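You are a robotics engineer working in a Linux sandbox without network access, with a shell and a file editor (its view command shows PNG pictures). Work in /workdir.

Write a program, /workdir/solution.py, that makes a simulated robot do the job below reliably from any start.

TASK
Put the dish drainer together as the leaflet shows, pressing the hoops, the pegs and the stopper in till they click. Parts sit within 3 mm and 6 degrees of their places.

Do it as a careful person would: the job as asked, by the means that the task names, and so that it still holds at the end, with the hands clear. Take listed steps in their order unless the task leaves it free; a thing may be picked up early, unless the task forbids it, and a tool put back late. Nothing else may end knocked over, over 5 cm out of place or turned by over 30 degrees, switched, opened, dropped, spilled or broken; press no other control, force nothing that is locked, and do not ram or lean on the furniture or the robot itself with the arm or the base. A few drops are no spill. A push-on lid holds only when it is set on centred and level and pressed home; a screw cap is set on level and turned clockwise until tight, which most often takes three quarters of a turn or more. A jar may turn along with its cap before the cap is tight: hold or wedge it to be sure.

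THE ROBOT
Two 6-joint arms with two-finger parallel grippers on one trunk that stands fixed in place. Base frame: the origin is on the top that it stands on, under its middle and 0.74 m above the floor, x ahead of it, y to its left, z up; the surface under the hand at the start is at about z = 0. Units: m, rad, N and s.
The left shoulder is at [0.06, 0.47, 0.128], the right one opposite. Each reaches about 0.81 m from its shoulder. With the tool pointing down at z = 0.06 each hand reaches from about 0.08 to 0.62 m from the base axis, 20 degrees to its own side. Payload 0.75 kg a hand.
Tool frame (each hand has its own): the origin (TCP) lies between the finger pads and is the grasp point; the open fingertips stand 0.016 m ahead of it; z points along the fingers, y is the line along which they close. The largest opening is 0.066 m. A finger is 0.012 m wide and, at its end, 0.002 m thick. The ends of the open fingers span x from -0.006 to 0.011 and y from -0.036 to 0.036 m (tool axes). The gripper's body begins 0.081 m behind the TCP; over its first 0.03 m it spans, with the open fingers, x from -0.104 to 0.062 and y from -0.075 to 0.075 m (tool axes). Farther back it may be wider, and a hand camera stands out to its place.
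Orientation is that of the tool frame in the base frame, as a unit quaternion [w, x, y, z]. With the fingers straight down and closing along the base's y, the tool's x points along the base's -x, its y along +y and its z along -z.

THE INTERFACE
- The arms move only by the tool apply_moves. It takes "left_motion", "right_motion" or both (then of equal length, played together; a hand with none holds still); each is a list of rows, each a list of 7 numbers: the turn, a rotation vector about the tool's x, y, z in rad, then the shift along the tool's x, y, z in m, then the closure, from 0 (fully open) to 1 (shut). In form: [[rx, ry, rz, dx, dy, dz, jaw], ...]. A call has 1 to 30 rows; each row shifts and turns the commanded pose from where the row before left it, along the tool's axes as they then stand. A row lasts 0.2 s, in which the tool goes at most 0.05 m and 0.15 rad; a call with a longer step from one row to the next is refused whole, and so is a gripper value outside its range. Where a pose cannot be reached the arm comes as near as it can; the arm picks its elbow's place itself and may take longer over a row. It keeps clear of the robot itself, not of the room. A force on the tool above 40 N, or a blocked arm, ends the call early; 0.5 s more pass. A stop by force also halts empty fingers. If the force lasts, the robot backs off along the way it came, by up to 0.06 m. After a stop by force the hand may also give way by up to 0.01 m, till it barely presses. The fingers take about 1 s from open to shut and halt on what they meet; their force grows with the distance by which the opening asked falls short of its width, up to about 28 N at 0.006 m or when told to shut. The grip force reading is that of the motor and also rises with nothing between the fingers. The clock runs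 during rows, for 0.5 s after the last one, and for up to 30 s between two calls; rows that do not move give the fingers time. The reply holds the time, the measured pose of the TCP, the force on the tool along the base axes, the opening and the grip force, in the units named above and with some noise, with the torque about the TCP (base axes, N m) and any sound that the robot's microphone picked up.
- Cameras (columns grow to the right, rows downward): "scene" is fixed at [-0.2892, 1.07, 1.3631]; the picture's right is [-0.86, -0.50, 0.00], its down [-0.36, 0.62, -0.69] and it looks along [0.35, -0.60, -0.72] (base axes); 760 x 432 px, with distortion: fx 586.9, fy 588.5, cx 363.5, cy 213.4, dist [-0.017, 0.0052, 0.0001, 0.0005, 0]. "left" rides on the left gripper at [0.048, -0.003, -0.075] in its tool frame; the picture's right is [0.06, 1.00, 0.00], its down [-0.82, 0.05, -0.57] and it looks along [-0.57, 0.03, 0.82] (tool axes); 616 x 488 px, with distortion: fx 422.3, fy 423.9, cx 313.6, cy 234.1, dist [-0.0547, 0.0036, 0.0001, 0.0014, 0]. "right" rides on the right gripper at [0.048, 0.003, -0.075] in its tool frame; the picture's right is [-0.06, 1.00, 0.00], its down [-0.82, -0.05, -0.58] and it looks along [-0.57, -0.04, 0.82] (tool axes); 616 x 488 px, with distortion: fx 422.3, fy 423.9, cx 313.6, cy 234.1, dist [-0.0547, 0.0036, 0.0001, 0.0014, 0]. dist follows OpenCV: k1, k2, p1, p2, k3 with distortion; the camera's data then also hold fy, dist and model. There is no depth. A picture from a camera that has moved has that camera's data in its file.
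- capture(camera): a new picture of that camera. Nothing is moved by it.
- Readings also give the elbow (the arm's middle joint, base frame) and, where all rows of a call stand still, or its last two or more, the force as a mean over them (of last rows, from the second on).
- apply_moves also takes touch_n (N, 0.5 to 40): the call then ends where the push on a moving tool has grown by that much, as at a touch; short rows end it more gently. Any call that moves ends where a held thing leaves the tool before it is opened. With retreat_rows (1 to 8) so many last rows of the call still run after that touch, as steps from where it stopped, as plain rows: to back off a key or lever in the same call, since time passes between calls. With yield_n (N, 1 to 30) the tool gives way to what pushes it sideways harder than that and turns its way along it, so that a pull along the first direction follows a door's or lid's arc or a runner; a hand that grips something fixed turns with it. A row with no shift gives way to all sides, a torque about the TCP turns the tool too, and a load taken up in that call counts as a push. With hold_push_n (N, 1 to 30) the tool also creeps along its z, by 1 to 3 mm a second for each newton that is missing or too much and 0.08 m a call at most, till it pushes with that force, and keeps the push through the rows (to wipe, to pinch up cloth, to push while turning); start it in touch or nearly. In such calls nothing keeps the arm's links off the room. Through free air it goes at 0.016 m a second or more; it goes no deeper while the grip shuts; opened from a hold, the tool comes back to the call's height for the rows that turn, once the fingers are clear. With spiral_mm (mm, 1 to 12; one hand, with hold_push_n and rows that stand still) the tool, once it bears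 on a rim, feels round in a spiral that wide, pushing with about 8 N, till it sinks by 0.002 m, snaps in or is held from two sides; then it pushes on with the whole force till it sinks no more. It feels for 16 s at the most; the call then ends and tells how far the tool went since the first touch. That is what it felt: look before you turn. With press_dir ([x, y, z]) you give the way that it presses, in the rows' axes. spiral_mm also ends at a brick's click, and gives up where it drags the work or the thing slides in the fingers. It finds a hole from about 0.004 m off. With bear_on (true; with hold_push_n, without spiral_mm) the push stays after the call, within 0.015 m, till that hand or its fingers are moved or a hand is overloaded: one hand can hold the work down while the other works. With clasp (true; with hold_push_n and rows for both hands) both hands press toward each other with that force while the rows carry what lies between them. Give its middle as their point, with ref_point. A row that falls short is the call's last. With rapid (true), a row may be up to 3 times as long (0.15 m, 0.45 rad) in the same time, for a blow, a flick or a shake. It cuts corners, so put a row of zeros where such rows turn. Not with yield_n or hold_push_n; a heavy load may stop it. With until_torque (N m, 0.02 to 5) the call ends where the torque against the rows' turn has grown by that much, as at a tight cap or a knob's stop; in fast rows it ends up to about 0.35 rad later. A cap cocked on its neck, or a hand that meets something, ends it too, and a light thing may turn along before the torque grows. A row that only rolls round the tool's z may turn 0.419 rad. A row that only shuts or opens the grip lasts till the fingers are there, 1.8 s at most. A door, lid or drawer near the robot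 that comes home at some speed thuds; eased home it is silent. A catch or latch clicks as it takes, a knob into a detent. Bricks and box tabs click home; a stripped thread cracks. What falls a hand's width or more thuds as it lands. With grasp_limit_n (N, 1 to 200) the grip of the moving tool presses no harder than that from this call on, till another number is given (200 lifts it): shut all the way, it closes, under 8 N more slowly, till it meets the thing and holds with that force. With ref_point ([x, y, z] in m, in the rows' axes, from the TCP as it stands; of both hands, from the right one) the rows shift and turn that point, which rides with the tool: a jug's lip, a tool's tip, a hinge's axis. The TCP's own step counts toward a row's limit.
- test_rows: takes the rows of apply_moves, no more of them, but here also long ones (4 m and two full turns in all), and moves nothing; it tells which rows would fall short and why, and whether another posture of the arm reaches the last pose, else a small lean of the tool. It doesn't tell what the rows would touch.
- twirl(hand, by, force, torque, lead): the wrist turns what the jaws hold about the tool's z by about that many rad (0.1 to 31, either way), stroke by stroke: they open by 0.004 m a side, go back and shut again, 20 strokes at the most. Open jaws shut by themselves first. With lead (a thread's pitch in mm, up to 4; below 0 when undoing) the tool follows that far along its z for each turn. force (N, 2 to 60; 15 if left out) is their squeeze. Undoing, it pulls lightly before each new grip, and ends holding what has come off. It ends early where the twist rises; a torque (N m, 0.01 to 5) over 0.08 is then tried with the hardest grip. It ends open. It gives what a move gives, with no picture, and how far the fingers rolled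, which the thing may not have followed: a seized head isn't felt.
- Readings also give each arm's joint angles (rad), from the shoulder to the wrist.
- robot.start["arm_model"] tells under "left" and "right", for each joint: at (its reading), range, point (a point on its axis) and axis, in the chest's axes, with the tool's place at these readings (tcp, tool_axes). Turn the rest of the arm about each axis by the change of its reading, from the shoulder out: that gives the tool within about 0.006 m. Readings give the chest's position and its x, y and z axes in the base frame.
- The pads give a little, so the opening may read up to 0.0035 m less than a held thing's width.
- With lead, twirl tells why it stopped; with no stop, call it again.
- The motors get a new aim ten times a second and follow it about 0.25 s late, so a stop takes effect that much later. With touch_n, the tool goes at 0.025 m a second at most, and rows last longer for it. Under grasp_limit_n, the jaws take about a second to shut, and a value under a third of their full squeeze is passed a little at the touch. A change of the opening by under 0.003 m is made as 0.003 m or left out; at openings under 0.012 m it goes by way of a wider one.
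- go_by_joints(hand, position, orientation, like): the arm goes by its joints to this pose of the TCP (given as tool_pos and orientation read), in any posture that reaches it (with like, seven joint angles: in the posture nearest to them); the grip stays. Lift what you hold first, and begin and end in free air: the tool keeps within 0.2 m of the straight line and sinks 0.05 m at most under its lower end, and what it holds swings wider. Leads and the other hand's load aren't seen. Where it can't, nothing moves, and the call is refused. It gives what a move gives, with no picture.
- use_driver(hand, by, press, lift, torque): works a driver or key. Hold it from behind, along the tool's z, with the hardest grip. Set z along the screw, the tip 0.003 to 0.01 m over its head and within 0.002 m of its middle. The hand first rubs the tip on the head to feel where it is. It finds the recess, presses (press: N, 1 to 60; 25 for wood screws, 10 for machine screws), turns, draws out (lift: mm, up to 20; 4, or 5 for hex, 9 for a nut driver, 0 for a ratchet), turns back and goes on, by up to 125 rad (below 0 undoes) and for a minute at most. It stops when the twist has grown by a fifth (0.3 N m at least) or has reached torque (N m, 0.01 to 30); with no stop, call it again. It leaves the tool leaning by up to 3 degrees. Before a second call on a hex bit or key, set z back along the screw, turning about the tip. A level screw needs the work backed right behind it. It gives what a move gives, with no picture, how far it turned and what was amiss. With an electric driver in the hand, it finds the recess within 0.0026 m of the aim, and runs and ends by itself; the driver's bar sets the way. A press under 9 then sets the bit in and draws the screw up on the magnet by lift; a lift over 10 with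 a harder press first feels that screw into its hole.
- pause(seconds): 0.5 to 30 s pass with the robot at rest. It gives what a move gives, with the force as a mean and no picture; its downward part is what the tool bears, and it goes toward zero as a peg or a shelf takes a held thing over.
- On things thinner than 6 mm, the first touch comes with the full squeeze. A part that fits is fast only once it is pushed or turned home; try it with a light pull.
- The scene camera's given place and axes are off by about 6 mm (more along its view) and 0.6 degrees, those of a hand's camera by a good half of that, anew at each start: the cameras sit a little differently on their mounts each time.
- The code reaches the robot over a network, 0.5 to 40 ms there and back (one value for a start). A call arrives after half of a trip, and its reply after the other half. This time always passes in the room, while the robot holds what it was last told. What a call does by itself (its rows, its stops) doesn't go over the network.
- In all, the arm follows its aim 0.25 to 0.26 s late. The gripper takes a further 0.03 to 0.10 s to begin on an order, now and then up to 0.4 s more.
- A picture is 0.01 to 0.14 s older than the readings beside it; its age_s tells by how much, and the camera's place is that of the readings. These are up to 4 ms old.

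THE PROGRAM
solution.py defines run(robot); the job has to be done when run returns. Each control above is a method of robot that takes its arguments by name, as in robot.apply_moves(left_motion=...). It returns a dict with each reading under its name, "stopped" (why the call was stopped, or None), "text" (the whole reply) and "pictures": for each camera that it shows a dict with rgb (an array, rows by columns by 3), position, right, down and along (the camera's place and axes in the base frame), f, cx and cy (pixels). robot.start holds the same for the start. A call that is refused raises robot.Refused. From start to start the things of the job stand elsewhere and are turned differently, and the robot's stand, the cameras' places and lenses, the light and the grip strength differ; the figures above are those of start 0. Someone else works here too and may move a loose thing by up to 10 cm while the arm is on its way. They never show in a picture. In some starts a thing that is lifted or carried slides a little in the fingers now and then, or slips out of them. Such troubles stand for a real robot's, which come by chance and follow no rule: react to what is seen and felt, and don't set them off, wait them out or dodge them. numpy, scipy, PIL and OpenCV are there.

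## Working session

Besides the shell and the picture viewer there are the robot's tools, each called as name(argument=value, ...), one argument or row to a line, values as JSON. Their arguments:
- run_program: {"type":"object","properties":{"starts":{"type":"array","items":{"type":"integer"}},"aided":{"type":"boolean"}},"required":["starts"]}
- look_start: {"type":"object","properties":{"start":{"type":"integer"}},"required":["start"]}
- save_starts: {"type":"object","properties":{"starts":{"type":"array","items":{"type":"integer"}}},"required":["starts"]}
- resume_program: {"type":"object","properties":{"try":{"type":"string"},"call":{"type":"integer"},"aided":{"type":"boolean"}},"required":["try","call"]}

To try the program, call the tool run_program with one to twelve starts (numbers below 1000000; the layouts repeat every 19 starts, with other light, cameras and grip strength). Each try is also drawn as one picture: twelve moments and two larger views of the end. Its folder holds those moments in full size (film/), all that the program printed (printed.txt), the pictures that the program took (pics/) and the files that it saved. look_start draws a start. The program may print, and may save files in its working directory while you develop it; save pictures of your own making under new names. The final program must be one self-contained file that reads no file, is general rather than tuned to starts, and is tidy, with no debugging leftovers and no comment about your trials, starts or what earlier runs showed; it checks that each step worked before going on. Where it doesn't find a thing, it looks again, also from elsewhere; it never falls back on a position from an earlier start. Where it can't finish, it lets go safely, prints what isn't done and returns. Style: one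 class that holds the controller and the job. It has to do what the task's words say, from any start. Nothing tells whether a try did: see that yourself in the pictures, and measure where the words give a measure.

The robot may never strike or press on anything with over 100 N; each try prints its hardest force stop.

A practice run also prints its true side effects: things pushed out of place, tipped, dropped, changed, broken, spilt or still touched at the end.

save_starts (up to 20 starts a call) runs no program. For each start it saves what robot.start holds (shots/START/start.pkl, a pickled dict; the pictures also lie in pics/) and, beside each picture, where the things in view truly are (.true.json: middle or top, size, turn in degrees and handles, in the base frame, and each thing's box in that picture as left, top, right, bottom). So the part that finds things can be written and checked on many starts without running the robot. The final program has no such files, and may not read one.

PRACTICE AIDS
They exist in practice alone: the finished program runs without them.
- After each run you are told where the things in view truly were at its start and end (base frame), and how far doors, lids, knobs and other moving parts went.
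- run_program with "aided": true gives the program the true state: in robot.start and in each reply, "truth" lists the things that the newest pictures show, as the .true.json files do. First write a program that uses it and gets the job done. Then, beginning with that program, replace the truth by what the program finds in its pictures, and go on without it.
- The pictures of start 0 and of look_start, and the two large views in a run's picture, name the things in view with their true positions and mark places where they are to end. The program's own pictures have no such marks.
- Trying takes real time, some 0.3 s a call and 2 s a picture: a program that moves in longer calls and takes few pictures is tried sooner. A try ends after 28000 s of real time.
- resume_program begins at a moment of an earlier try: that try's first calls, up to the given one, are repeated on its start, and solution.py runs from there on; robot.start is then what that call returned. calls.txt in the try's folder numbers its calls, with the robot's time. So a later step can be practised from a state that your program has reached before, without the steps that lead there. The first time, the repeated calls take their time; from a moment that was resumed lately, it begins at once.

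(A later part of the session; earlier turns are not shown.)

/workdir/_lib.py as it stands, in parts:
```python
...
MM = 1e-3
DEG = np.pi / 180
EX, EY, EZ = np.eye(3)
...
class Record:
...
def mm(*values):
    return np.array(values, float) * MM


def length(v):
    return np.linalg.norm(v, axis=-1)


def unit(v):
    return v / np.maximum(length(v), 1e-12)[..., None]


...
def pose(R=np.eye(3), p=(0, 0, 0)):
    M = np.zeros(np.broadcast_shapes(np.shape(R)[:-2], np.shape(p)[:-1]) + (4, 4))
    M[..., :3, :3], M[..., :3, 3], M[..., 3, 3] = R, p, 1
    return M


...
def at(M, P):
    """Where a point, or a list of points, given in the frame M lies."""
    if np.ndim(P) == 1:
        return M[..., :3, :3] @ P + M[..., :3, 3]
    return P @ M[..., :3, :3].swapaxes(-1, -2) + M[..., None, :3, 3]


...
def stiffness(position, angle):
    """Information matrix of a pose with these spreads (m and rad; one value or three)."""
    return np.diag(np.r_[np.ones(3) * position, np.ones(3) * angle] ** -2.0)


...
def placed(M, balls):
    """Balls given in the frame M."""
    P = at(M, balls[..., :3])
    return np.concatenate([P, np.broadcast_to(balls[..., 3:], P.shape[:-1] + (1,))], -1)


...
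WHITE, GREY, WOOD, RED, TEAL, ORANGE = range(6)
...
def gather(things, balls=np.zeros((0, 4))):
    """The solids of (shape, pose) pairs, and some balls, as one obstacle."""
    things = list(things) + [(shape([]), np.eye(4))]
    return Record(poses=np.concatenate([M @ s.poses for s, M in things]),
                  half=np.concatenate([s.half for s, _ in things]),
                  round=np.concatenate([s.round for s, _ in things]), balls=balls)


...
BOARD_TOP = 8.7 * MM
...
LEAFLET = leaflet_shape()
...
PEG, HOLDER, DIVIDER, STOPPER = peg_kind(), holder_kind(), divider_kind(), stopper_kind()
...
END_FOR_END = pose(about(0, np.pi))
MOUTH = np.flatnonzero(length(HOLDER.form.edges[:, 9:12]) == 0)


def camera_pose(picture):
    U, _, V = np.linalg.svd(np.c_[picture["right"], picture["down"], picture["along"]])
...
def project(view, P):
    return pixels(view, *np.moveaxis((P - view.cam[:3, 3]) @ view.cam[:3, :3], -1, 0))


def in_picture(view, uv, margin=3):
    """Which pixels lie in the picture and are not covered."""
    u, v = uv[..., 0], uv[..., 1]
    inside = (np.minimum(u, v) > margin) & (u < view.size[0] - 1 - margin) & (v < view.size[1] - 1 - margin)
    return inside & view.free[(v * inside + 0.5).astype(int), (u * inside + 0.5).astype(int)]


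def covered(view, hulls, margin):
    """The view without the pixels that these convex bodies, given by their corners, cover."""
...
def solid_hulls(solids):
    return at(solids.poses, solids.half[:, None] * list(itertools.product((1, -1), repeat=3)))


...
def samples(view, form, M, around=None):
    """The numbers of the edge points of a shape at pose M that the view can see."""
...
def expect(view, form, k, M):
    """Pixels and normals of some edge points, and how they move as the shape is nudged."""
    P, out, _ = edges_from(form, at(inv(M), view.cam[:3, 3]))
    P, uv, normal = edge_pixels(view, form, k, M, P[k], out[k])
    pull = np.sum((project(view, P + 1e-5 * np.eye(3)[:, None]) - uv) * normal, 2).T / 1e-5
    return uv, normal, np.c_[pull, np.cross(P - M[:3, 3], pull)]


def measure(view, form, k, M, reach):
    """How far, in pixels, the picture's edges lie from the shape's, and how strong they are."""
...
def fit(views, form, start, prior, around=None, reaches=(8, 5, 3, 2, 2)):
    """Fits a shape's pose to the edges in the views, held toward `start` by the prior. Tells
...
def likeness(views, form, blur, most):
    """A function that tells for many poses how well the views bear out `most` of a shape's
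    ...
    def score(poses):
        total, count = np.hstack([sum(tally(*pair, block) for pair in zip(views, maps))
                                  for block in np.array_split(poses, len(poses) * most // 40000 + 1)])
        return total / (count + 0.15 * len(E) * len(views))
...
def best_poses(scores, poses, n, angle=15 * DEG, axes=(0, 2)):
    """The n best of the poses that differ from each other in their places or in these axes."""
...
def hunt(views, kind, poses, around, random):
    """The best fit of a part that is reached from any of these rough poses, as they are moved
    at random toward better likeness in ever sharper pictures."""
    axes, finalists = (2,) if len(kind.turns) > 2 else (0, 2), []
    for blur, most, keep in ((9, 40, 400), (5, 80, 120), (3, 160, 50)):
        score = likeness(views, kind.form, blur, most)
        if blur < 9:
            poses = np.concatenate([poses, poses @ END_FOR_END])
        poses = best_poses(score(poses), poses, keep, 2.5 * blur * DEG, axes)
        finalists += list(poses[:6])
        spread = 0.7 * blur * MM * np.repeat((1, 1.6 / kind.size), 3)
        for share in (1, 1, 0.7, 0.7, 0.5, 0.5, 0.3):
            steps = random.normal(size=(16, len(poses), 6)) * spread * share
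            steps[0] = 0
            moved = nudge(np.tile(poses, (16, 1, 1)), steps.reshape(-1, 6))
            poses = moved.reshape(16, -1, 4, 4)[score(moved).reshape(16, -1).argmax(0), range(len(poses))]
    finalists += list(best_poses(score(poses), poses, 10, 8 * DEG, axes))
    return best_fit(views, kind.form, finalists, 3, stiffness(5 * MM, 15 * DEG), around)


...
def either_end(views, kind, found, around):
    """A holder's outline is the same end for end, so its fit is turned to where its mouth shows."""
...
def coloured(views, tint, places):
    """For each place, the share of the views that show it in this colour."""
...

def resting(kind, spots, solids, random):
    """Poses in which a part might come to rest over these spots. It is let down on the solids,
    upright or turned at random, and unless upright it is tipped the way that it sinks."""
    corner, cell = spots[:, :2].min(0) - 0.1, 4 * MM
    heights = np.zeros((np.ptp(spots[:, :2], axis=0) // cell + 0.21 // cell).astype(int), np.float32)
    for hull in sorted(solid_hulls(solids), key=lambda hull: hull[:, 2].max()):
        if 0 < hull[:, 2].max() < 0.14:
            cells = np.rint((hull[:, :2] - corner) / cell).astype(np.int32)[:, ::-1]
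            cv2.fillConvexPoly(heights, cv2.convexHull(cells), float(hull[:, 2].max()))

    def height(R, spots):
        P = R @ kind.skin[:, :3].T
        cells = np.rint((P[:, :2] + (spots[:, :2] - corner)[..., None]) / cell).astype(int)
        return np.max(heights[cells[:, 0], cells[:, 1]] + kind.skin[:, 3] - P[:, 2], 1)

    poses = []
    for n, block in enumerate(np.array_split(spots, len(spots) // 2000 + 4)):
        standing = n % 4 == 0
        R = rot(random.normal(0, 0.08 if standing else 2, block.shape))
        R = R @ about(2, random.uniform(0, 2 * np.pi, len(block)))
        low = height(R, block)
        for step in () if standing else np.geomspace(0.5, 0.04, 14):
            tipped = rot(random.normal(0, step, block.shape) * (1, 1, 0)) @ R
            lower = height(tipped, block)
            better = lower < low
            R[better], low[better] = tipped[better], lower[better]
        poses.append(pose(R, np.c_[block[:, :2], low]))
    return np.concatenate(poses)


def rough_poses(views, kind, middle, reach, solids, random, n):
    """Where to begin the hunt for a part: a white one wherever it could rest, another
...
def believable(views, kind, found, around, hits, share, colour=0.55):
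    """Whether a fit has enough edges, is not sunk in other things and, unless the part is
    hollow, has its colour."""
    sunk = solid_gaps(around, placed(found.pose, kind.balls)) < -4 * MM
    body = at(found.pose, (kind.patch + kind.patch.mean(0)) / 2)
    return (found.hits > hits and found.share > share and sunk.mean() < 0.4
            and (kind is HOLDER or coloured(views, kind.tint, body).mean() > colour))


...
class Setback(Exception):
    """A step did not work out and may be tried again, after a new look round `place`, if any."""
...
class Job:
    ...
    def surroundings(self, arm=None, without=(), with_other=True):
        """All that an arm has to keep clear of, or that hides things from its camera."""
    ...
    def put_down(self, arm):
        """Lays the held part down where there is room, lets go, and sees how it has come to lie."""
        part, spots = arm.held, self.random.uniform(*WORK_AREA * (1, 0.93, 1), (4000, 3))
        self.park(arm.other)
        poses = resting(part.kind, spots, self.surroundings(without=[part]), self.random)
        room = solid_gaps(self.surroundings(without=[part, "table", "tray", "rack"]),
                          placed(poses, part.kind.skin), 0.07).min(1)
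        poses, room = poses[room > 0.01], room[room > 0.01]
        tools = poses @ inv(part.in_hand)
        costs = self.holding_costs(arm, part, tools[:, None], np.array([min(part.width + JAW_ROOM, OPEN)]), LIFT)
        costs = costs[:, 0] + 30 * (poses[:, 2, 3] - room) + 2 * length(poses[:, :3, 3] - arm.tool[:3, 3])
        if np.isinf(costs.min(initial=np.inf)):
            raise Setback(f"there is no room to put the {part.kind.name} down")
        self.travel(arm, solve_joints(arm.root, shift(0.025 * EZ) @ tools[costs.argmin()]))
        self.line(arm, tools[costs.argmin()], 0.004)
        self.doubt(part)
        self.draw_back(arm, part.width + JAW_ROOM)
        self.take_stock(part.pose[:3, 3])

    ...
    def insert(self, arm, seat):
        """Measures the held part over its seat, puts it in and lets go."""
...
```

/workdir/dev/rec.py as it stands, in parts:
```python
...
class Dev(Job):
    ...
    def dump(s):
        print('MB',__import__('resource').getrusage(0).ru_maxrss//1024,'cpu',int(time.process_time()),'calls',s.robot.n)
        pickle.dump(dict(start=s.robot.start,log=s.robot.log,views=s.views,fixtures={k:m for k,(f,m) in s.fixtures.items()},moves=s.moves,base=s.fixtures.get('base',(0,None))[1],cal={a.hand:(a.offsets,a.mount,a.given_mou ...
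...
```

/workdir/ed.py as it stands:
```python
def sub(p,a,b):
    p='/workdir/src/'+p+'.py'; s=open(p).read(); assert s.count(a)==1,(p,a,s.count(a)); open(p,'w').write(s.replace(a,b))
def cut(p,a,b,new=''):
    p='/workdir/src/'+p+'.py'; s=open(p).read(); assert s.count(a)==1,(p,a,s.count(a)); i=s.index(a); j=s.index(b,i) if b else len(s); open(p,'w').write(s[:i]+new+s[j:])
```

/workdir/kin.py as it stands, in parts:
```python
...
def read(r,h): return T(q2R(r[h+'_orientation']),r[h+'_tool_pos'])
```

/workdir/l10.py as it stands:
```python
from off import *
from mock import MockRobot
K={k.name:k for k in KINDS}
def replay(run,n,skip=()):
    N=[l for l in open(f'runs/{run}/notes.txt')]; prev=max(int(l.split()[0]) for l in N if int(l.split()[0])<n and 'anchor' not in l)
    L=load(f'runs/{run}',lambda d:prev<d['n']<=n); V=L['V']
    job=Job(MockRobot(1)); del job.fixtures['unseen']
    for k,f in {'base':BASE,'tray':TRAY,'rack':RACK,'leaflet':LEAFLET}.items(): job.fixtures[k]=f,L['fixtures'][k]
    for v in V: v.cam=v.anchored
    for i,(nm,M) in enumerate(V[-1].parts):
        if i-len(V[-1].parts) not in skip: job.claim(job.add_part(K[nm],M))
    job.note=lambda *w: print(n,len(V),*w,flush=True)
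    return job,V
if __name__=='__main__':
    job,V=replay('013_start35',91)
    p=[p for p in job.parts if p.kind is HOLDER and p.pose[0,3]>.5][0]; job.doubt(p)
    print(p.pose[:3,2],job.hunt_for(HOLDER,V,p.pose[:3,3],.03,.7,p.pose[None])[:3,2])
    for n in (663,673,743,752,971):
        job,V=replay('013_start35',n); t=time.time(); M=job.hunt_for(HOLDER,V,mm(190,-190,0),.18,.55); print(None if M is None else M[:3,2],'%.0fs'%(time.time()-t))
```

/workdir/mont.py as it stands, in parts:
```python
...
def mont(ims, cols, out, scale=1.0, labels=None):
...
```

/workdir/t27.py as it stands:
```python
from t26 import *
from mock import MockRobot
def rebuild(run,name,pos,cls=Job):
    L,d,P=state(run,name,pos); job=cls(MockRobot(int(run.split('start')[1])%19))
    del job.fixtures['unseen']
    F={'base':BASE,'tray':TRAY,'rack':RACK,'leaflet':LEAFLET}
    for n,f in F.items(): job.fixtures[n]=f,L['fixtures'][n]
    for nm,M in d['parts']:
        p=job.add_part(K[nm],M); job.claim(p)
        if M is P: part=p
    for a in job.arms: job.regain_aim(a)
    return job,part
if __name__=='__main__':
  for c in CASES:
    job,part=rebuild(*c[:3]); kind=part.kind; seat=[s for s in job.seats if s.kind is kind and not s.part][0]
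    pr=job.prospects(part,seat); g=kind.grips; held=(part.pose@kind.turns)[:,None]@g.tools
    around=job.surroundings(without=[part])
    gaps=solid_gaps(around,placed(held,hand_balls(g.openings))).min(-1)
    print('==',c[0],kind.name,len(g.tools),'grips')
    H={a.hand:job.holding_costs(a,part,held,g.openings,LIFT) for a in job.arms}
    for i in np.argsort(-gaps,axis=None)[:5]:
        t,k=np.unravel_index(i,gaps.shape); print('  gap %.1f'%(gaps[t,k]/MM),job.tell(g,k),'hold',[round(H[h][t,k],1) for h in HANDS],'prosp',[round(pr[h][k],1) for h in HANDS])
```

```bash
cd /workdir && mkdir -p old/c10 && cp src/*.py old/c10/ && cat > /tmp/e1.py <<'EOF'
from ed import *
sub('d_vision','''MOUTH = np.flatnonzero(length(HOLDER.form.edges[:, 9:12]) == 0)
''','''MOUTH = np.flatnonzero(length(HOLDER.form.edges[:, 9:12]) == 0)
SIDES = np.repeat([EX, -EX, EY, -EY], 3, 0)
SIDE_SPOTS = SIDES * mm(27, 36, 0) + np.outer(np.tile(mm(-32, 0, 32), 4), EZ)
''')
sub('d_vision','''def resting(kind, spots''','''def whiteness(views, poses):
    """For each pose of a holder, what share of the spots on its sides that show look white."""
    P, out, yes, seen = at(poses, SIDE_SPOTS), SIDES @ poses[..., :3, :3].swapaxes(-1, -2), 0, 0.5
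    for view in views:
        shows = (np.sum(unit(view.cam[:3, 3] - P) * out, -1) > 0.2) & in_picture(view, project(view, P))
        seen = seen + shows.sum(-1)
        shows[shows] = coloured([view], WHITE, P[shows]) > 0
        yes = yes + shows.sum(-1)
    return yes / seen


def resting(kind, spots''')
sub('d_vision','''        poses = best_poses(score(poses), poses, keep, 2.5 * blur * DEG, axes)
''','''        weights = np.minimum(whiteness(views, poses), 0.8) if kind is HOLDER else 1
        poses = best_poses(score(poses) * weights, poses, keep, 2.5 * blur * DEG, axes)
''')
sub('d_vision','''    """Whether a fit has enough edges, is not sunk in other things and, unless the part is
    hollow, has its colour."""''','''    """Whether a fit has enough edges, is not sunk in other things and has the part's colour."""''')
sub('d_vision','''            and (kind is HOLDER or coloured(views, kind.tint, body).mean() > colour))''','''            and (whiteness(views, found.pose) if kind is HOLDER
                 else coloured(views, kind.tint, body).mean()) > colour)''')
EOF
python3 -c "import sys; sys.path.insert(0,'.'); exec(open('/tmp/e1.py').read())"
cat off.py | head -40; cat t35.py
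cat > l12.py <<'EOF'
from l10 import *
if __name__=='__main__':
  for n in map(int,sys.argv[1:]):
    job,V=replay('013_start35',n); job.note=lambda *w:None
    mid=np.mean([v.cam[:3,3]-v.cam[:3,2]*(v.cam[2,3]-.05)/v.cam[2,2] for v in V],0)
    for k in range(2):
        t=time.time(); 
        known = [*solid_hulls(gather((part.kind.form, part.pose) for part in job.parts)), at(job.fixtures["leaflet"][1], LEAFLET.edges[:, :3])]
        W=[covered(v,known,2) for v in V]
        around=job.surroundings(); f=hunt(W,HOLDER,rough_poses(W,HOLDER,mid,.18,around,job.random,117000),around,job.random); f=either_end(W,HOLDER,f,around)
        print(n,len(V),mid[:2]/MM,f.hits,round(f.share,2),f.pose[:3,3]/MM,f.pose[:3,2],'%.2f'%whiteness(W,f.pose),believable(W,HOLDER,f,around,60,.55),'%.0fs'%(time.time()-t),flush=True)
EOF
(python3 l12.py 663 673 683 699 711 > /tmp/a.txt 2>&1 &) ; python3 l12.py 729 743 752 766 971; sleep 5; cat /tmp/a.txt
```

```text
import build,pickle,time,json,sys,glob
from mont import mont
open('/workdir/_lib.py','w').write(build.lib()); exec(compile(build.lib(),'/workdir/_lib.py','exec'))
np.set_printoptions(precision=2,suppress=True,linewidth=200)
def cover_fingers(v,mount,opening,m):
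    v.free=np.ones_like(v.free); v.free=covered(v,finger_hulls(v.cam@inv(mount),opening),m).free
def draw(view,things,z=1.5,around=None,crop=None,mask=True,col=(0,255,0),gamma=1):
    src=view.rgb[:,:,::-1]
    if gamma!=1: src=(255*(src/255.)**gamma).astype(np.uint8)
    im=cv2.resize(src,None,fx=z,fy=z,interpolation=cv2.INTER_CUBIC)
    for form,M in things:
        k=samples(view,form,M,around); P,out,_=edges_from(form,at(inv(M),view.cam[:3,3])); _,uv,n=edge_pixels(view,form,k,M,P[k],out[k])
        for u,m in zip(uv,n):
            t=np.array([-m[1],m[0]])*1.0; a=((u-t+0.5)*z-0.5)*16; b=((u+t+0.5)*z-0.5)*16
            cv2.line(im,tuple(a.astype(int).tolist()),tuple(b.astype(int).tolist()),col,1,cv2.LINE_AA,4)
    if mask:
        cs,_=cv2.findContours(cv2.resize((~view.free).astype(np.uint8),im.shape[1::-1],interpolation=cv2.INTER_NEAREST),cv2.RETR_LIST,cv2.CHAIN_APPROX_SIMPLE); cv2.drawContours(im,cs,-1,(255,0,255),1)
    if crop is not None:
        x,y,w,h=[int(c*z) for c in crop]; x=max(0,min(x,im.shape[1]-w)); y=max(0,min(y,im.shape[0]-h)); im=im[y:y+h,x:x+w]
    return im
def load(path,keep=lambda d:True):
    L=pickle.load(open(path+'/log.pkl','rb')); V=[]; F=[f for f in sorted(glob.glob(path+'/pics/*.png'),key=lambda f:int(f.split('/')[-1].split('_')[0])) if '/000_' not in f]
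    for d,f in zip(L['views'],F):
        if not keep(d): continue
        name,kw,r=L['log'][d['n']-1]; p=r['pictures'][d['hand']]
        if 'rgb' not in p: p=dict(p,rgb=cv2.imread(f)[:,:,::-1].copy())
        v=make_view(p,d['cam']); cover_fingers(v,d['mount'],d['opening'],4)
        v.given=camera_pose(p); v.truth=r.get('truth'); v.__dict__.update({k:x for k,x in d.items() if k!='cam'}); V.append(v)
    L['V']=V; return L
def recal(L,dz=0):
    for v in L['V']:
        off,mount,gm,root=L['cal'][v.hand]; v.q=solve_joints(SHOULDER[v.hand],v.given@inv(gm)); v.cam=shift(EZ*dz)@tool_at(root,v.q+off)@mount; v.mount=mount; cover_fingers(v,mount,v.opening,4)
from t33 import *
# survey replay: hunts for the holders and the stopper in the tray views, against the poses that were confirmed later
for run in sys.argv[1:]:
    N=open(f'runs/{run}/notes.txt').read().split('\n'); g=lambda w:int([l for l in N if w in l][-1 if 'board' in w else 0].split()[0])
    n0,n1,n2=g('board rack'),g('board tray'),g('=====')
    L=load(f'runs/{run}',lambda d:n0<d['n']<=n1); V=L['V']; later=[d for d in L['views'] if d['n']>n2][0]['parts']
    job=Job(MockRobot(1)); del job.fixtures['unseen']
    for n,f in {'base':BASE,'tray':TRAY,'rack':RACK,'leaflet':LEAFLET}.items(): job.fixtures[n]=f,L['fixtures'][n]
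    job.fixtures['base']=BASE,[d for d in L['views'] if d['n']>n2][0]['base']
    for nm,M in later:
        if nm not in('holder','stopper'): job.add_part(K[nm],M)
    out=[]; t=time.time()
    for kind in(HOLDER,HOLDER,STOPPER):
        M=job.hunt_for(kind,V,MIDDLES['tray'],.23,.55)
        if M is None: out.append('NONE'); continue
        job.add_part(kind,M); e=min((length(P[:3,3]-M[:3,3])/MM,np.arccos(min(1,P[:3,2]@M[:3,2]))/DEG) for nm,P in later if nm==kind.name); out.append('%.1fmm %.0fdeg'%e)
    print(run,out,'%.0fs'%(time.time()-t),flush=True)
729 6 [ 167.38 -402.31] 284 0.47 [ 172.62 -351.36   32.27] [-0.66 -0.67  0.33] 0.98 False 30s
729 6 [ 167.38 -402.31] 286 0.47 [ 171.   -346.94   37.98] [-0.66 -0.67  0.33] 0.98 False 23s
743 6 [320.28  44.76] 115 0.36 [389.98 222.89  29.88] [-0.32 -0.95  0.  ] 0.97 False 31s
743 6 [320.28  44.76] 97 0.4 [381.43 224.25  38.01] [-0.32 -0.94 -0.1 ] 0.96 False 31s
752 3 [ 146.93 -189.46] 94 0.49 [ 232.89 -113.57   43.69] [ 0.06 -1.    0.05] 0.86 False 15s
752 3 [ 146.93 -189.46] 93 0.52 [ 250.59 -112.79   36.16] [ 0.06 -1.    0.06] 0.89 False 14s
766 6 [477.76  50.6 ] 170 0.81 [453.95 101.7    9.58] [ 0.32  0.95 -0.05] 0.93 False 29s
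766 6 [477.76  50.6 ] 145 0.54 [451.96 103.1   23.16] [ 0.32  0.94 -0.08] 0.68 False 28s
971 6 [ 179.31 -193.91] 165 0.35 [ 255.63 -111.63   18.4 ] [ 0.07 -0.98  0.16] 0.98 False 30s
971 6 [ 179.31 -193.91] 100 0.43 [277.97 -12.21  48.73] [-0.31 -0.93 -0.19] 0.63 False 36s
663 5 [ 164.67 -192.94] 196 0.4 [ 262.3  -109.51   40.48] [ 0.06 -0.99  0.11] 0.98 False 24s
663 5 [ 164.67 -192.94] 189 0.4 [ 246.29 -110.48   41.27] [ 0.07 -0.99  0.1 ] 0.98 False 22s
673 5 [ 370.91 -328.17] 176 0.56 [ 311.47 -128.93    9.98] [0.2  0.6  0.78] 0.85 False 22s
673 5 [ 370.91 -328.17] 177 0.53 [ 300.22 -144.57   24.8 ] [0.2  0.59 0.78] 0.72 False 32s
683 5 [ 466.16 -213.35] 124 0.62 [398.03 -45.64  21.17] [ 0.95 -0.31 -0.05] 0.68 False 23s
683 5 [ 466.16 -213.35] 146 0.61 [396.51 -51.41  27.04] [ 0.95 -0.32 -0.04] 0.67 False 24s
699 5 [ 477.52 -454.82] 73 0.46 [ 452.61 -429.91   -8.54] [-0.07  1.    0.  ] 0.98 False 26s
699 5 [ 477.52 -454.82] 68 0.54 [ 487.72 -428.51  -12.57] [-0.07  1.   -0.04] 0.98 False 29s
711 6 [ 205.55 -219.87] 199 0.45 [ 231.68 -111.54   25.97] [0.23 0.69 0.69] 0.98 False 29s
711 6 [ 205.55 -219.87] 138 0.56 [333.69 -46.94  65.54] [-0.26 -0.77 -0.58] 0.72 True 34s
```

```bash
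cd /workdir && grep -n "" runs/013_start35/notes.txt | grep -v anchor | awk '{split($1,a,":"); if (a[2]>=640 && a[2]<=675) print}' | cut -c1-160 | head -50; cat t28.py | head -20; grep -i "holder" runs/013_start35/*.txt | grep -v notes | head
```

```text
516:640 2402s refit holder 107 0.49 [-0.15 -0.8  -0.22  1.07  0.14 -0.7 ]
517:640 2404s SETBACK the holder does not show in the fingers
518:640 2404s ===== holder 13
519:640 2404s pass left 1.4 w54 at [ 0.    1.3  27.25] tilt 30
522:645 2414s refit holder 100 0.45 [-0.84  0.88  0.72 -0.07  0.22 -1.08]
523:645 2419s SETBACK the holder does not show in the fingers
524:645 2419s ===== holder 13
525:663 2457s fixture base 527 0.77 [-0.11  0.68 -0.05  0.12 -0.15  0.05]
526:663 2457s fixture rack 0 0.0 [0. 0. 0. 0. 0. 0.]
527:663 2457s fixture tray 181 0.91 [-1.44 -0.96 -0.63  0.   -0.12  0.55]
533:663 2457s refit divider 237 0.93 [-0.66 -2.13 -0.36  0.06 -0.01  0.76]
534:663 2457s refit divider 106 0.92 [-0.17 -1.5   0.03  0.22  0.07  1.67]
535:663 2503s hunt holder 236 0.5 [ 160.5  -193.19   37.24]
536:673 2524s fixture base 710 0.55 [ 0.04 -0.01 -0.04 -0.22 -0.05 -0.19]
537:673 2524s fixture rack 0 0.0 [0. 0. 0. 0. 0. 0.]
538:673 2524s fixture tray 404 0.72 [-1.24 -0.98  0.04 -0.13 -0.11  0.55]
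544:673 2524s refit divider 175 0.81 [-0.49  0.99 -2.39 -0.76 -0.31  0.39]
545:673 2525s refit divider 219 0.83 [-0.84  0.16 -1.14 -0.1  -0.04 -0.68]
546:673 2563s hunt holder 192 0.54 [ 293.73 -148.14   29.16]
from off import *
K={k.name:k for k in KINDS}
def at_call(run,ns,z=1.0):
    L=load(f'runs/{run}',lambda d:d['n'] in ns); out=[]
    for v in L['V']:
        v.cam=v.anchored; im=draw(v,[(K[n].form,P) for n,P in v.parts],z,None,None,False); cv2.putText(im,f'{run[4:]} {v.n}',(3,15),0,.5,(255,255,255),1); out.append(im)
    return out
if __name__=='__main__':
    ims=[]
    for a in sys.argv[1:]:
        run,ns=a.split(':'); ims+=at_call(run,[int(n) for n in ns.split(',')])
    mont(ims,2,'v/x.png',1)
runs/013_start35/printed.txt:630 the holder does not show in the fingers
runs/013_start35/printed.txt:635 the holder does not show in the fingers
runs/013_start35/printed.txt:640 the holder does not show in the fingers
runs/013_start35/printed.txt:645 the holder does not show in the fingers
runs/013_start35/printed.txt:844 no holder is to be seen
runs/013_start35/printed.txt:906 no holder is to be seen
runs/013_start35/printed.txt:1081 no holder is to be seen
runs/013_start35/printed.txt:Not in place: holder, divider
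```

```bash
cd /workdir && cat > l13.py <<'EOF'
from l10 import *
job,V=replay('013_start35',663)
ims=[]
for v in V:
    im=v.rgb[:,:,::-1].copy(); u=project(v,mm(160.5,-193,37)); cv2.circle(im,tuple(u.astype(int).tolist()),4,(0,0,255),-1); ims.append(im)
mont(ims,3,'v/x.png',1)
EOF
python3 l13.py
```

```text
(no output)
```

View /workdir/v/x.png

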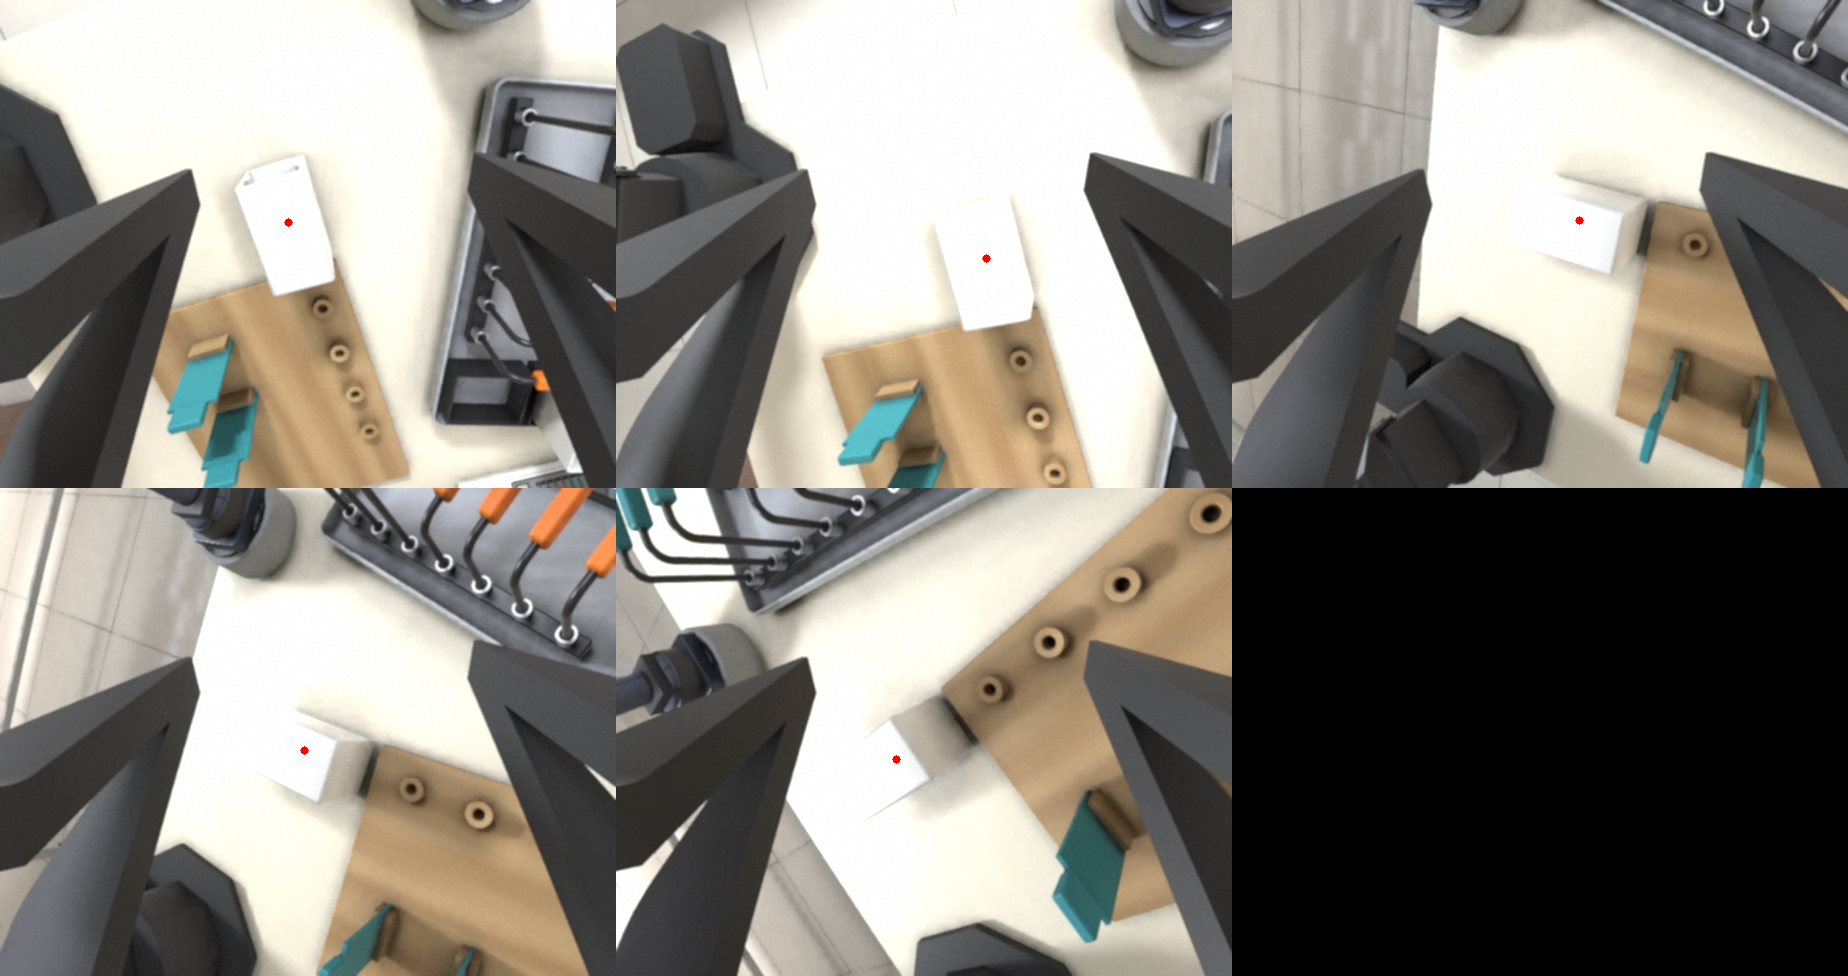

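```bash
cd /workdir && cat > l14.py <<'EOF'
from l10 import *
def blind(W,M,around,form=HOLDER.form):
    b=0;n=0;g=0
    for v in W:
        k=samples(v,form,M,around)
        if not len(k): continue
        off,st,J=measure(v,form,k,M,2); uv=expect(v,form,k,M)[0].round().astype(int)
        sat=v.smooth[uv[:,1],uv[:,0]].min(1)>247
        good=(st>2.5)&(np.abs(off)<1)
        b+=(sat&~good).sum(); n+=len(k); g+=good.sum()
    return int(g),int(n),int(b),round(g/max(n-b,1),2)
if __name__=='__main__':
    job,V=replay('013_start35',663); around=job.surroundings()
    f=hunt(V,HOLDER,rough_poses(V,HOLDER,mm(160,-193,37),.02,around,job.random,20000),around,job.random); f=either_end(V,HOLDER,f,around); T=f.pose
    print(T,f.hits,f.share,whiteness(V,T)); pickle.dump(T,open('/tmp/T.pkl','wb'))
    for n in (663,673,711,752,971):
        job,V=replay('013_start35',n); around=job.surroundings()
        f=fit(V,HOLDER.form,T,stiffness(3*MM,3*DEG),around); print(n,f.hits,round(f.share,2),f.merit,blind(V,f.pose,around),whiteness(V,f.pose),[round(float(likeness(V,HOLDER.form,b,m)(f.pose[None])[0]),2) for b,m in((9,40),(5,80),(3,160))])
        known = [*solid_hulls(gather((part.kind.form, part.pose) for part in job.parts)), at(job.fixtures["leaflet"][1], LEAFLET.edges[:, :3])]
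        W=[covered(v,known,2) for v in V]
        mid=np.mean([v.cam[:3,3]-v.cam[:3,2]*(v.cam[2,3]-.05)/v.cam[2,2] for v in V],0)
        f=hunt(W,HOLDER,rough_poses(W,HOLDER,mid,.18,around,job.random,60000),around,job.random)
        print('   hunt',f.pose[:3,3]/MM,f.hits,round(f.share,2),f.merit,blind(W,f.pose,around),whiteness(W,f.pose),[round(float(likeness(W,HOLDER.form,b,m)(f.pose[None])[0]),2) for b,m in((9,40),(5,80),(3,160))])
EOF
python3 l14.py
```

```text
[[-0.02 -0.03  1.    0.16]
 [ 1.   -0.    0.02 -0.19]
 [-0.    1.    0.03  0.04]
 [ 0.    0.    0.    1.  ]] 236 0.5202156334231806 0.972972972972973
663 236 0.5 58.50316010610835 (238, 474, 77, np.float64(0.6)) 0.972972972972973 [0.4, 0.35, 0.34]
   hunt [ 282.53 -109.63   26.85] 180 0.42 32.136480856972824 (177, 426, 23, np.float64(0.44)) 0.975609756097561 [0.39, 0.35, 0.33]
673 101 0.43 18.978080274088672 (100, 235, 16, np.float64(0.46)) 0.8888888888888888 [0.36, 0.32, 0.29]
   hunt [ 275.47 -139.2    26.92] 183 0.6 66.314133916205 (182, 308, 24, np.float64(0.64)) 0.723404255319149 [0.43, 0.36, 0.33]
711 244 0.39 36.369331837846495 (243, 632, 167, np.float64(0.52)) 0.9863013698630136 [0.35, 0.32, 0.29]
   hunt [293.52 -38.96  72.57] 153 0.51 40.06193443026365 (162, 300, 0, np.float64(0.54)) 0.4444444444444444 [0.38, 0.34, 0.34]
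752 68 0.38 9.597753426330087 (66, 179, 10, np.float64(0.39)) 0.9565217391304348 [0.4, 0.35, 0.32]
   hunt [ 245.4  -112.79   43.19] 88 0.49 20.80131864106712 (85, 181, 0, np.float64(0.47)) 0.9333333333333333 [0.33, 0.33, 0.34]
971 268 0.47 59.66336044435628 (263, 568, 96, np.float64(0.56)) 0.972972972972973 [0.37, 0.33, 0.32]
   hunt [ 160.36 -192.54   37.15] 262 0.46 56.13981945086093 (264, 567, 94, np.float64(0.56)) 0.972972972972973 [0.37, 0.33, 0.32]
```

```bash
cd /workdir && cat > /tmp/e1.py <<'EOF'
from ed import *
sub('h_hands','''        """Lays the held part down where there is room, lets go, and sees how it has come to lie."""''','''        """Lays the held part down where there is room, a white one on a board if it can, where
        it stands out. Lets go and sees how it has come to lie."""''')
sub('h_hands','''        if np.isinf(costs.min(initial=np.inf)):
            raise Setback(f"there is no room''','''        if part.kind.tint == WHITE:
            costs += 1.5 * np.any(placed(poses, part.kind.skin) @ (0, 0, 1, -1) < BOARD_TOP / 2, 1)
        if np.isinf(costs.min(initial=np.inf)):
            raise Setback(f"there is no room''')
EOF
python3 -c "import sys; sys.path.insert(0,'.'); exec(open('/tmp/e1.py').read())"
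head -20 t33.py; ls runs | grep 013
(python3 t35.py 013_start21 013_start22 013_start23 013_start24 013_start25 > /tmp/a.txt 2>&1 &) ; timeout 570 python3 t35.py 013_start26 013_start27 013_start32 013_start35 013_start38; cat /tmp/a.txt
```

```text
from t27 import *
def replay(run,n0,n1,kind,middle,reach,reps=3):
    L=load(f'runs/{run}',lambda d:n0<=d['n']<=n1); V=L['V']
    for v in V: v.cam=v.anchored
    job=Job(MockRobot(1)); del job.fixtures['unseen']
    for n,f in {'base':BASE,'tray':TRAY,'rack':RACK,'leaflet':LEAFLET}.items(): job.fixtures[n]=f,L['fixtures'][n]
    for nm,M in V[-1].parts: job.claim(job.add_part(K[nm],M))
    job.note=lambda *w: print('   ',*w,'%.0fs'%(time.time()-t))
    print(run,kind.name,len(V))
    for _ in range(reps): t=time.time(); job.hunt_for(kind,V,mm(*middle),reach,.55)
if __name__=='__main__':
    replay('011_start1',311,324,PEG,(370,-150,0),.18)
    replay('011_start9',167,180,PEG,(370,-70,0),.18,2)
    replay('011_start17',227,240,PEG,(430,-10,0),.18,2)
    replay('011_start0',665,678,HOLDER,(350,-320,0),.18,2)
    replay('011_start15',581,594,TALL_HOOP,(360,250,0),.18,2)
    replay('011_start9',808,821,DIVIDER,(290,-150,0),.18,1)
    replay('011_start5',747,760,DIVIDER,(290,-50,0),.18,2)
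    replay('011_start15',102,115,STOPPER,(380,-60,0),.18,2)
013_start21
013_start22
013_start23
013_start24
013_start25
013_start26
013_start27
013_start32
013_start35
013_start38
013_start26 ['0.2mm 0deg', '0.1mm 0deg', '0.2mm 0deg'] 81s
013_start21 ['0.4mm 0deg', '0.6mm 0deg', '0.6mm 1deg'] 79s
013_start22 ['0.3mm 0deg', '105.7mm 0deg', '0.9mm 1deg'] 78sTraceback (most recent call last):
  File "/workdir/t35.py", line 16, in <module>
    job.add_part(kind,M); e=min((length(P[:3,3]-M[:3,3])/MM,np.arccos(min(1,P[:3,2]@M[:3,2]))/DEG) for nm,P in later if nm==kind.name); out.append('%.1fmm %.0fdeg'%e)
                            ~~~^^^^^^^^^^^^^^^^^^^^^^^^^^^^^^^^^^^^^^^^^^^^^^^^^^^^^^^^^^^^^^^^^^^^^^^^^^^^^^^^^^^^^^^^^^^^^^^^^^^^^^^
ValueError: min() iterable argument is empty
```

```bash
cd /workdir && for r in 21 22 23 24 25 26 27 32 35 38; do echo == $r; awk '/=====/{exit} /hunt|found (holder|stopper)/{print}' runs/013_start$r/notes.txt | cut -c1-110 | grep hunt | cut -d' ' -f1,4- | tr -s ' ' | tr '\n' '|'; echo; done; sleep 100; cat /tmp/a.txt
```

```text
== 21
72 holder 483 0.88 [ 334.61 -410.61 54.28]|72 holder 427 0.87 [ 494.34 -371.5 54.24]|72 stopper 145 0.95 [ 418.5 -179.4 21.52]|78 holder 671 0.77 [ 334.71 -410.25 54.24]|84 holder 681 0.8 [ 494.25 -371.01 54.6 ]|90 stopper 247 0.82 [ 418.78 -179.09 21.03]|
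== 22
72 holder 421 0.88 [ 371.68 -464.14 53.56]|72 holder 136 0.64 [ 276.95 -121.87 41.66]|72 stopper 180 0.99 [ 472.08 -298.12 15.68]|78 holder 695 0.83 [ 371.74 -464.23 53.86]|84 holder 169 0.46 [ 275.31 -121.3 38.56]|90 stopper 284 0.95 [ 471.8 -298.31 16.48]|
== 23
75 holder 587 0.94 [ 382.19 -385.46 57.36]|75 holder 405 0.94 [ 494.2 -241.56 57.53]|75 stopper 285 0.95 [ 336.71 -259.08 21.53]|81 holder 803 0.84 [ 381.81 -385.22 57.55]|87 holder 639 0.87 [ 493.87 -241.74 57.26]|94 stopper 417 0.94 [ 336.56 -259.16 21.91]|
== 24
76 holder 529 0.81 [ 299.96 -407.8 55.48]|76 holder 336 0.87 [ 507.34 -223.55 57.97]|76 stopper 177 0.91 [ 504.02 -340.6 21.98]|82 holder 776 0.8 [ 299.96 -407.62 55.76]|88 holder 595 0.83 [ 507.76 -223.59 57.84]|94 stopper 285 0.85 [ 504.02 -340.73 22.88]|
== 25
73 holder 609 0.94 [ 355.96 -331.74 57.32]|73 holder 437 0.93 [ 450.73 -302.05 57.07]|73 stopper 157 0.88 [ 438.25 -181.98 16.18]|79 holder 850 0.93 [ 356.01 -331.67 57.12]|85 holder 764 0.93 [ 450.62 -302.05 56.98]|92 stopper 259 0.84 [ 437.61 -182.04 16.96]|
== 26
72 holder 643 0.96 [ 406.75 -357.88 56.98]|72 holder 365 0.94 [ 507.5 -285.35 56.78]|72 stopper 262 0.93 [ 336.85 -241.73 21.25]|78 holder 903 0.96 [ 406.72 -357.83 56.82]|85 holder 626 0.89 [ 507.42 -285.31 56.86]|91 stopper 373 0.88 [ 336.78 -241.47 21.25]|
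== 27
73 holder 557 0.93 [ 488.94 -372.98 56.52]|73 holder 435 0.92 [ 499.18 -256.99 55.99]|73 stopper 124 0.99 [ 519.97 -166.04 15.71]|79 holder 717 0.78 [ 489.2 -372.81 56.62]|85 holder 492 0.66 [ 499.67 -257.14 57.21]|91 stopper 187 0.63 [ 520.34 -166.8 16.63]|
== 32
72 holder 522 0.95 [ 413.5 -273.97 57.56]|72 holder 502 0.96 [ 258.91 -410.93 54.67]|72 stopper 214 0.96 [ 545.9 -186.09 12.42]|78 holder 779 0.89 [ 413.31 -274.06 57.33]|84 holder 725 0.85 [ 259.23 -411.16 53.93]|91 stopper 308 0.86 [ 545.61 -186.52 12.94]|
== 35
79 holder 535 0.81 [ 413.09 -317.19 57.58]|79 holder 277 0.8 [ 510.75 -367.93 57.63]|79 stopper 264 0.93 [ 379.25 -235.73 21.46]|85 holder 762 0.82 [ 412.84 -317.18 57.58]|91 holder 339 0.96 [ 510.49 -368.13 57.51]|97 stopper 401 0.92 [ 379.14 -235.6 21.63]|
== 38
73 holder 654 0.93 [ 444.15 -314.58 57.23]|73 holder 681 0.9 [ 324.62 -405.64 54.34]|73 stopper 258 0.99 [ 401.64 -220.1 21.24]|79 holder 928 0.88 [ 444.28 -314.59 57.1 ]|85 holder 934 0.85 [ 324.78 -405.55 54.44]|91 stopper 395 0.98 [ 401.7 -220.2 21.29]|
013_start21 ['0.4mm 0deg', '0.6mm 0deg', '0.6mm 1deg'] 79s
013_start22 ['0.3mm 0deg', '105.7mm 0deg', '0.9mm 1deg'] 78s
013_start23 ['0.5mm 0deg', '0.5mm 0deg', '0.4mm 0deg'] 77s
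```

```bash
cd /workdir && for r in 22 27; do echo == $r; grep -E "hunt|SETBACK|DEAD|found (holder|stopper)" runs/013_start$r/notes.txt | cut -c1-130; done; sed -n '/^73 /,/^91 .*hunt/p' runs/013_start27/notes.txt | cut -c1-120; cat /tmp/a.txt; sed -i 's/e=min((length/e=min([(999,0)]+[(length/; s/for nm,P in later if nm==kind.name); out/for nm,P in later if nm==kind.name]); out/' t35.py; timeout 500 python3 t35.py 013_start27 013_start32 013_start35 013_start38; cat /tmp/a.txt
```

```text
== 22
72 541s hunt holder 421 0.88 [ 371.68 -464.14   53.56]
72 541s found holder [ 371.68 -464.14   53.56] [-0.   -0.17  0.99]
72 755s hunt holder 136 0.64 [ 276.95 -121.87   41.66]
72 755s found holder [ 276.95 -121.87   41.66] [ 0.06 -0.98 -0.17]
72 861s hunt stopper 180 0.99 [ 472.08 -298.12   15.68]
72 861s found stopper [ 472.08 -298.12   15.68] [ 0.65  0.25 -0.72]
78 1041s hunt holder 695 0.83 [ 371.74 -464.23   53.86]
78 1041s found holder [ 371.74 -464.23   53.86] [-0.   -0.17  0.99]
84 1191s hunt holder 169 0.46 [ 275.31 -121.3    38.56]
90 1311s hunt stopper 284 0.95 [ 471.8  -298.31   16.48]
90 1311s found stopper [ 471.8  -298.31   16.48] [ 0.66  0.26 -0.71]
534 2231s SETBACK the tall hoop has shifted in the fingers
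579 2330s SETBACK the tall hoop has shifted in the fingers
664 2509s hunt holder 319 0.86 [ 265.65 -465.9    53.95]
664 2510s found holder [ 265.65 -465.9    53.95] [ 0.   -0.17  0.99]
670 2566s hunt holder 545 0.85 [ 265.31 -465.41   54.09]
670 2566s found holder [ 265.31 -465.41   54.09] [ 0.   -0.17  0.99]
== 27
73 503s hunt holder 557 0.93 [ 488.94 -372.98   56.52]
73 503s found holder [ 488.94 -372.98   56.52] [-0.  0.  1.]
73 717s hunt holder 435 0.92 [ 499.18 -256.99   55.99]
73 717s found holder [ 499.18 -256.99   55.99] [-0. -0.  1.]
73 833s hunt stopper 124 0.99 [ 519.97 -166.04   15.71]
73 833s found stopper [ 519.97 -166.04   15.71] [ 0.23  0.71 -0.67]
79 991s hunt holder 717 0.78 [ 489.2  -372.81   56.62]
79 991s found holder [ 489.2  -372.81   56.62] [-0.  0.  1.]
85 1151s hunt holder 492 0.66 [ 499.67 -257.14   57.21]
91 1268s hunt stopper 187 0.63 [ 520.34 -166.8    16.63]
103 1386s hunt holder 291 0.78 [ 499.66 -256.47   58.45]
103 1386s found holder [ 499.66 -256.47   58.45] [-0.01  0.01  1.  ]
103 1428s hunt holder 316 0.66 [ 490.02 -372.03   58.75]
103 1428s found holder [ 490.02 -372.03   58.75] [-0.02  0.01  1.  ]
103 1454s hunt stopper 49 0.86 [ 519.67 -171.02   20.28]
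103 1492s hunt divider 207 0.61 [ 333.86 -314.54   68.63]
103 1530s hunt peg 154 0.67 [ 260.37 -187.79   64.41]
110 1584s hunt holder 487 0.71 [ 500.   -257.25   57.29]
110 1584s found holder [ 500.   -257.25   57.29] [-0.  0.  1.]
116 1640s hunt holder 573 0.68 [ 489.63 -373.06   57.26]
122 1682s hunt divider 337 0.68 [ 333.67 -314.47   66.77]
129 1724s hunt peg 267 0.7 [ 260.74 -187.32   61.75]
139 1774s hunt holder 289 0.85 [ 490.   -372.64   57.06]
139 1774s found holder [ 490.   -372.64   57.06] [-0.  0.  1.]
139 1799s hunt stopper 136 1.0 [ 521.14 -166.51   16.93]
139 1799s found stopper [ 521.14 -166.51   16.93] [ 0.31  0.63 -0.71]
139 1818s hunt peg 159 0.75 [ 469.31 -103.83   20.56]
145 1876s hunt holder 559 0.81 [ 489.76 -372.88   58.3 ]
145 1876s found holder [ 489.76 -372.88   58.3 ] [-0.  0.  1.]
151 1914s hunt stopper 249 0.97 [ 520.97 -166.96   17.53]
151 1914s found stopper [ 520.97 -166.96   17.53] [ 0.29  0.65 -0.7 ]
158 1951s hunt peg 183 0.56 [ 468.87 -103.75   20.09]
231 2144s hunt holder 299 0.7 [ 489.55 -373.04   57.49]
231 2144s found holder [ 489.55 -373.04   57.49] [-0.01  0.    1.  ]
231 2171s hunt divider 159 0.49 [ 263.98 -311.22   69.85]
231 2197s hunt peg 179 0.61 [ 425.4  -192.98   71.59]
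231 2217s hunt peg 145 0.67 [ 370.41 -187.65   55.44]
231 2240s hunt peg 156 0.64 [ 261.94 -189.92   59.3 ]
237 2295s hunt holder 573 0.77 [ 489.19 -372.97   57.28]
237 2295s found holder [ 489.19 -372.97   57.28] [-0.  0.  1.]
244 2326s hunt peg 260 0.62 [ 425.24 -196.41   61.38]
252 2355s hunt peg 269 0.62 [ 370.39 -193.21   73.52]
258 2383s hunt peg 256 0.68 [ 261.02 -187.7    61.19]
268 2411s hunt divider 52 0.63 [ 262.51 -312.43   65.83]
268 2431s hunt peg 176 0.73 [ 467.8  -101.1    16.28]
278 2478s hunt divider 52 0.31 [ 423.71 -403.42   22.51]
278 2510s hunt peg 69 0.53 [ 670.8  -640.72   24.93]
890 3517s SETBACK the divider has shifted in the fingers
73 503s hunt holder 557 0.93 [ 488.94 -372.98   56.52]
73 503s found holder [ 488.94 -372.98   56.52] [-0.  0.  1.]
73 717s hunt holder 435 0.92 [ 499.18 -256.99   55.99]
73 717s found holder [ 499.18 -256.99   55.99] [-0. -0.  1.]
73 833s hunt stopper 124 0.99 [ 519.97 -166.04   15.71]
73 833s found stopper [ 519.97 -166.04   15.71] [ 0.23  0.71 -0.67]
75 850s anchor 0 0.0 [0. 0. 0. 0. 0. 0.]
77 852s anchor 0 0.0 [0. 0. 0. 0. 0. 0.]
79 854s anchor 0 0.0 [0. 0. 0. 0. 0. 0.]
79 991s hunt holder 717 0.78 [ 489.2  -372.81   56.62]
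79 991s found holder [ 489.2  -372.81   56.62] [-0.  0.  1.]
81 1009s anchor 67 0.89 [-0.38  0.23 -0.35 -0.06  0.04 -0.02]
83 1012s anchor 1 1.0 [-0.25 -0.02 -0.29  0.05  0.04 -0.05]
85 1015s anchor 94 0.78 [-0.3   0.11 -0.56 -0.05  0.05  0.02]
85 1151s hunt holder 492 0.66 [ 499.67 -257.14   57.21]
87 1169s anchor 50 0.83 [-0.23 -0.49  0.11  0.05 -0.05  0.04]
89 1173s anchor 27 0.55 [ 0.14  0.46 -0.73  0.04  0.19 -0.09]
91 1175s anchor 56 0.72 [-0.12  0.24 -0.24 -0.09 -0.21 -0.02]
91 1268s hunt stopper 187 0.63 [ 520.34 -166.8    16.63]
013_start21 ['0.4mm 0deg', '0.6mm 0deg', '0.6mm 1deg'] 79s
013_start22 ['0.3mm 0deg', '105.7mm 0deg', '0.9mm 1deg'] 78s
013_start23 ['0.5mm 0deg', '0.5mm 0deg', '0.4mm 0deg'] 77s
013_start27 ['0.3mm 0deg', '116.3mm 0deg', '999.0mm 0deg'] 77s
013_start32 ['0.3mm 0deg', '0.8mm 0deg', '0.8mm 0deg'] 77s
013_start35 ['0.2mm 0deg', '0.4mm 180deg', '0.2mm 0deg'] 78s
013_start38 ['0.2mm 0deg', '0.2mm 0deg', '0.2mm 1deg'] 93s
013_start21 ['0.4mm 0deg', '0.6mm 0deg', '0.6mm 1deg'] 79s
013_start22 ['0.3mm 0deg', '105.7mm 0deg', '0.9mm 1deg'] 78s
013_start23 ['0.5mm 0deg', '0.5mm 0deg', '0.4mm 0deg'] 77s
013_start24 ['0.3mm 0deg', '0.4mm 0deg', '0.8mm 1deg'] 88s
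013_start25 ['0.2mm 0deg', '0.1mm 0deg', '0.8mm 1deg'] 77s
```

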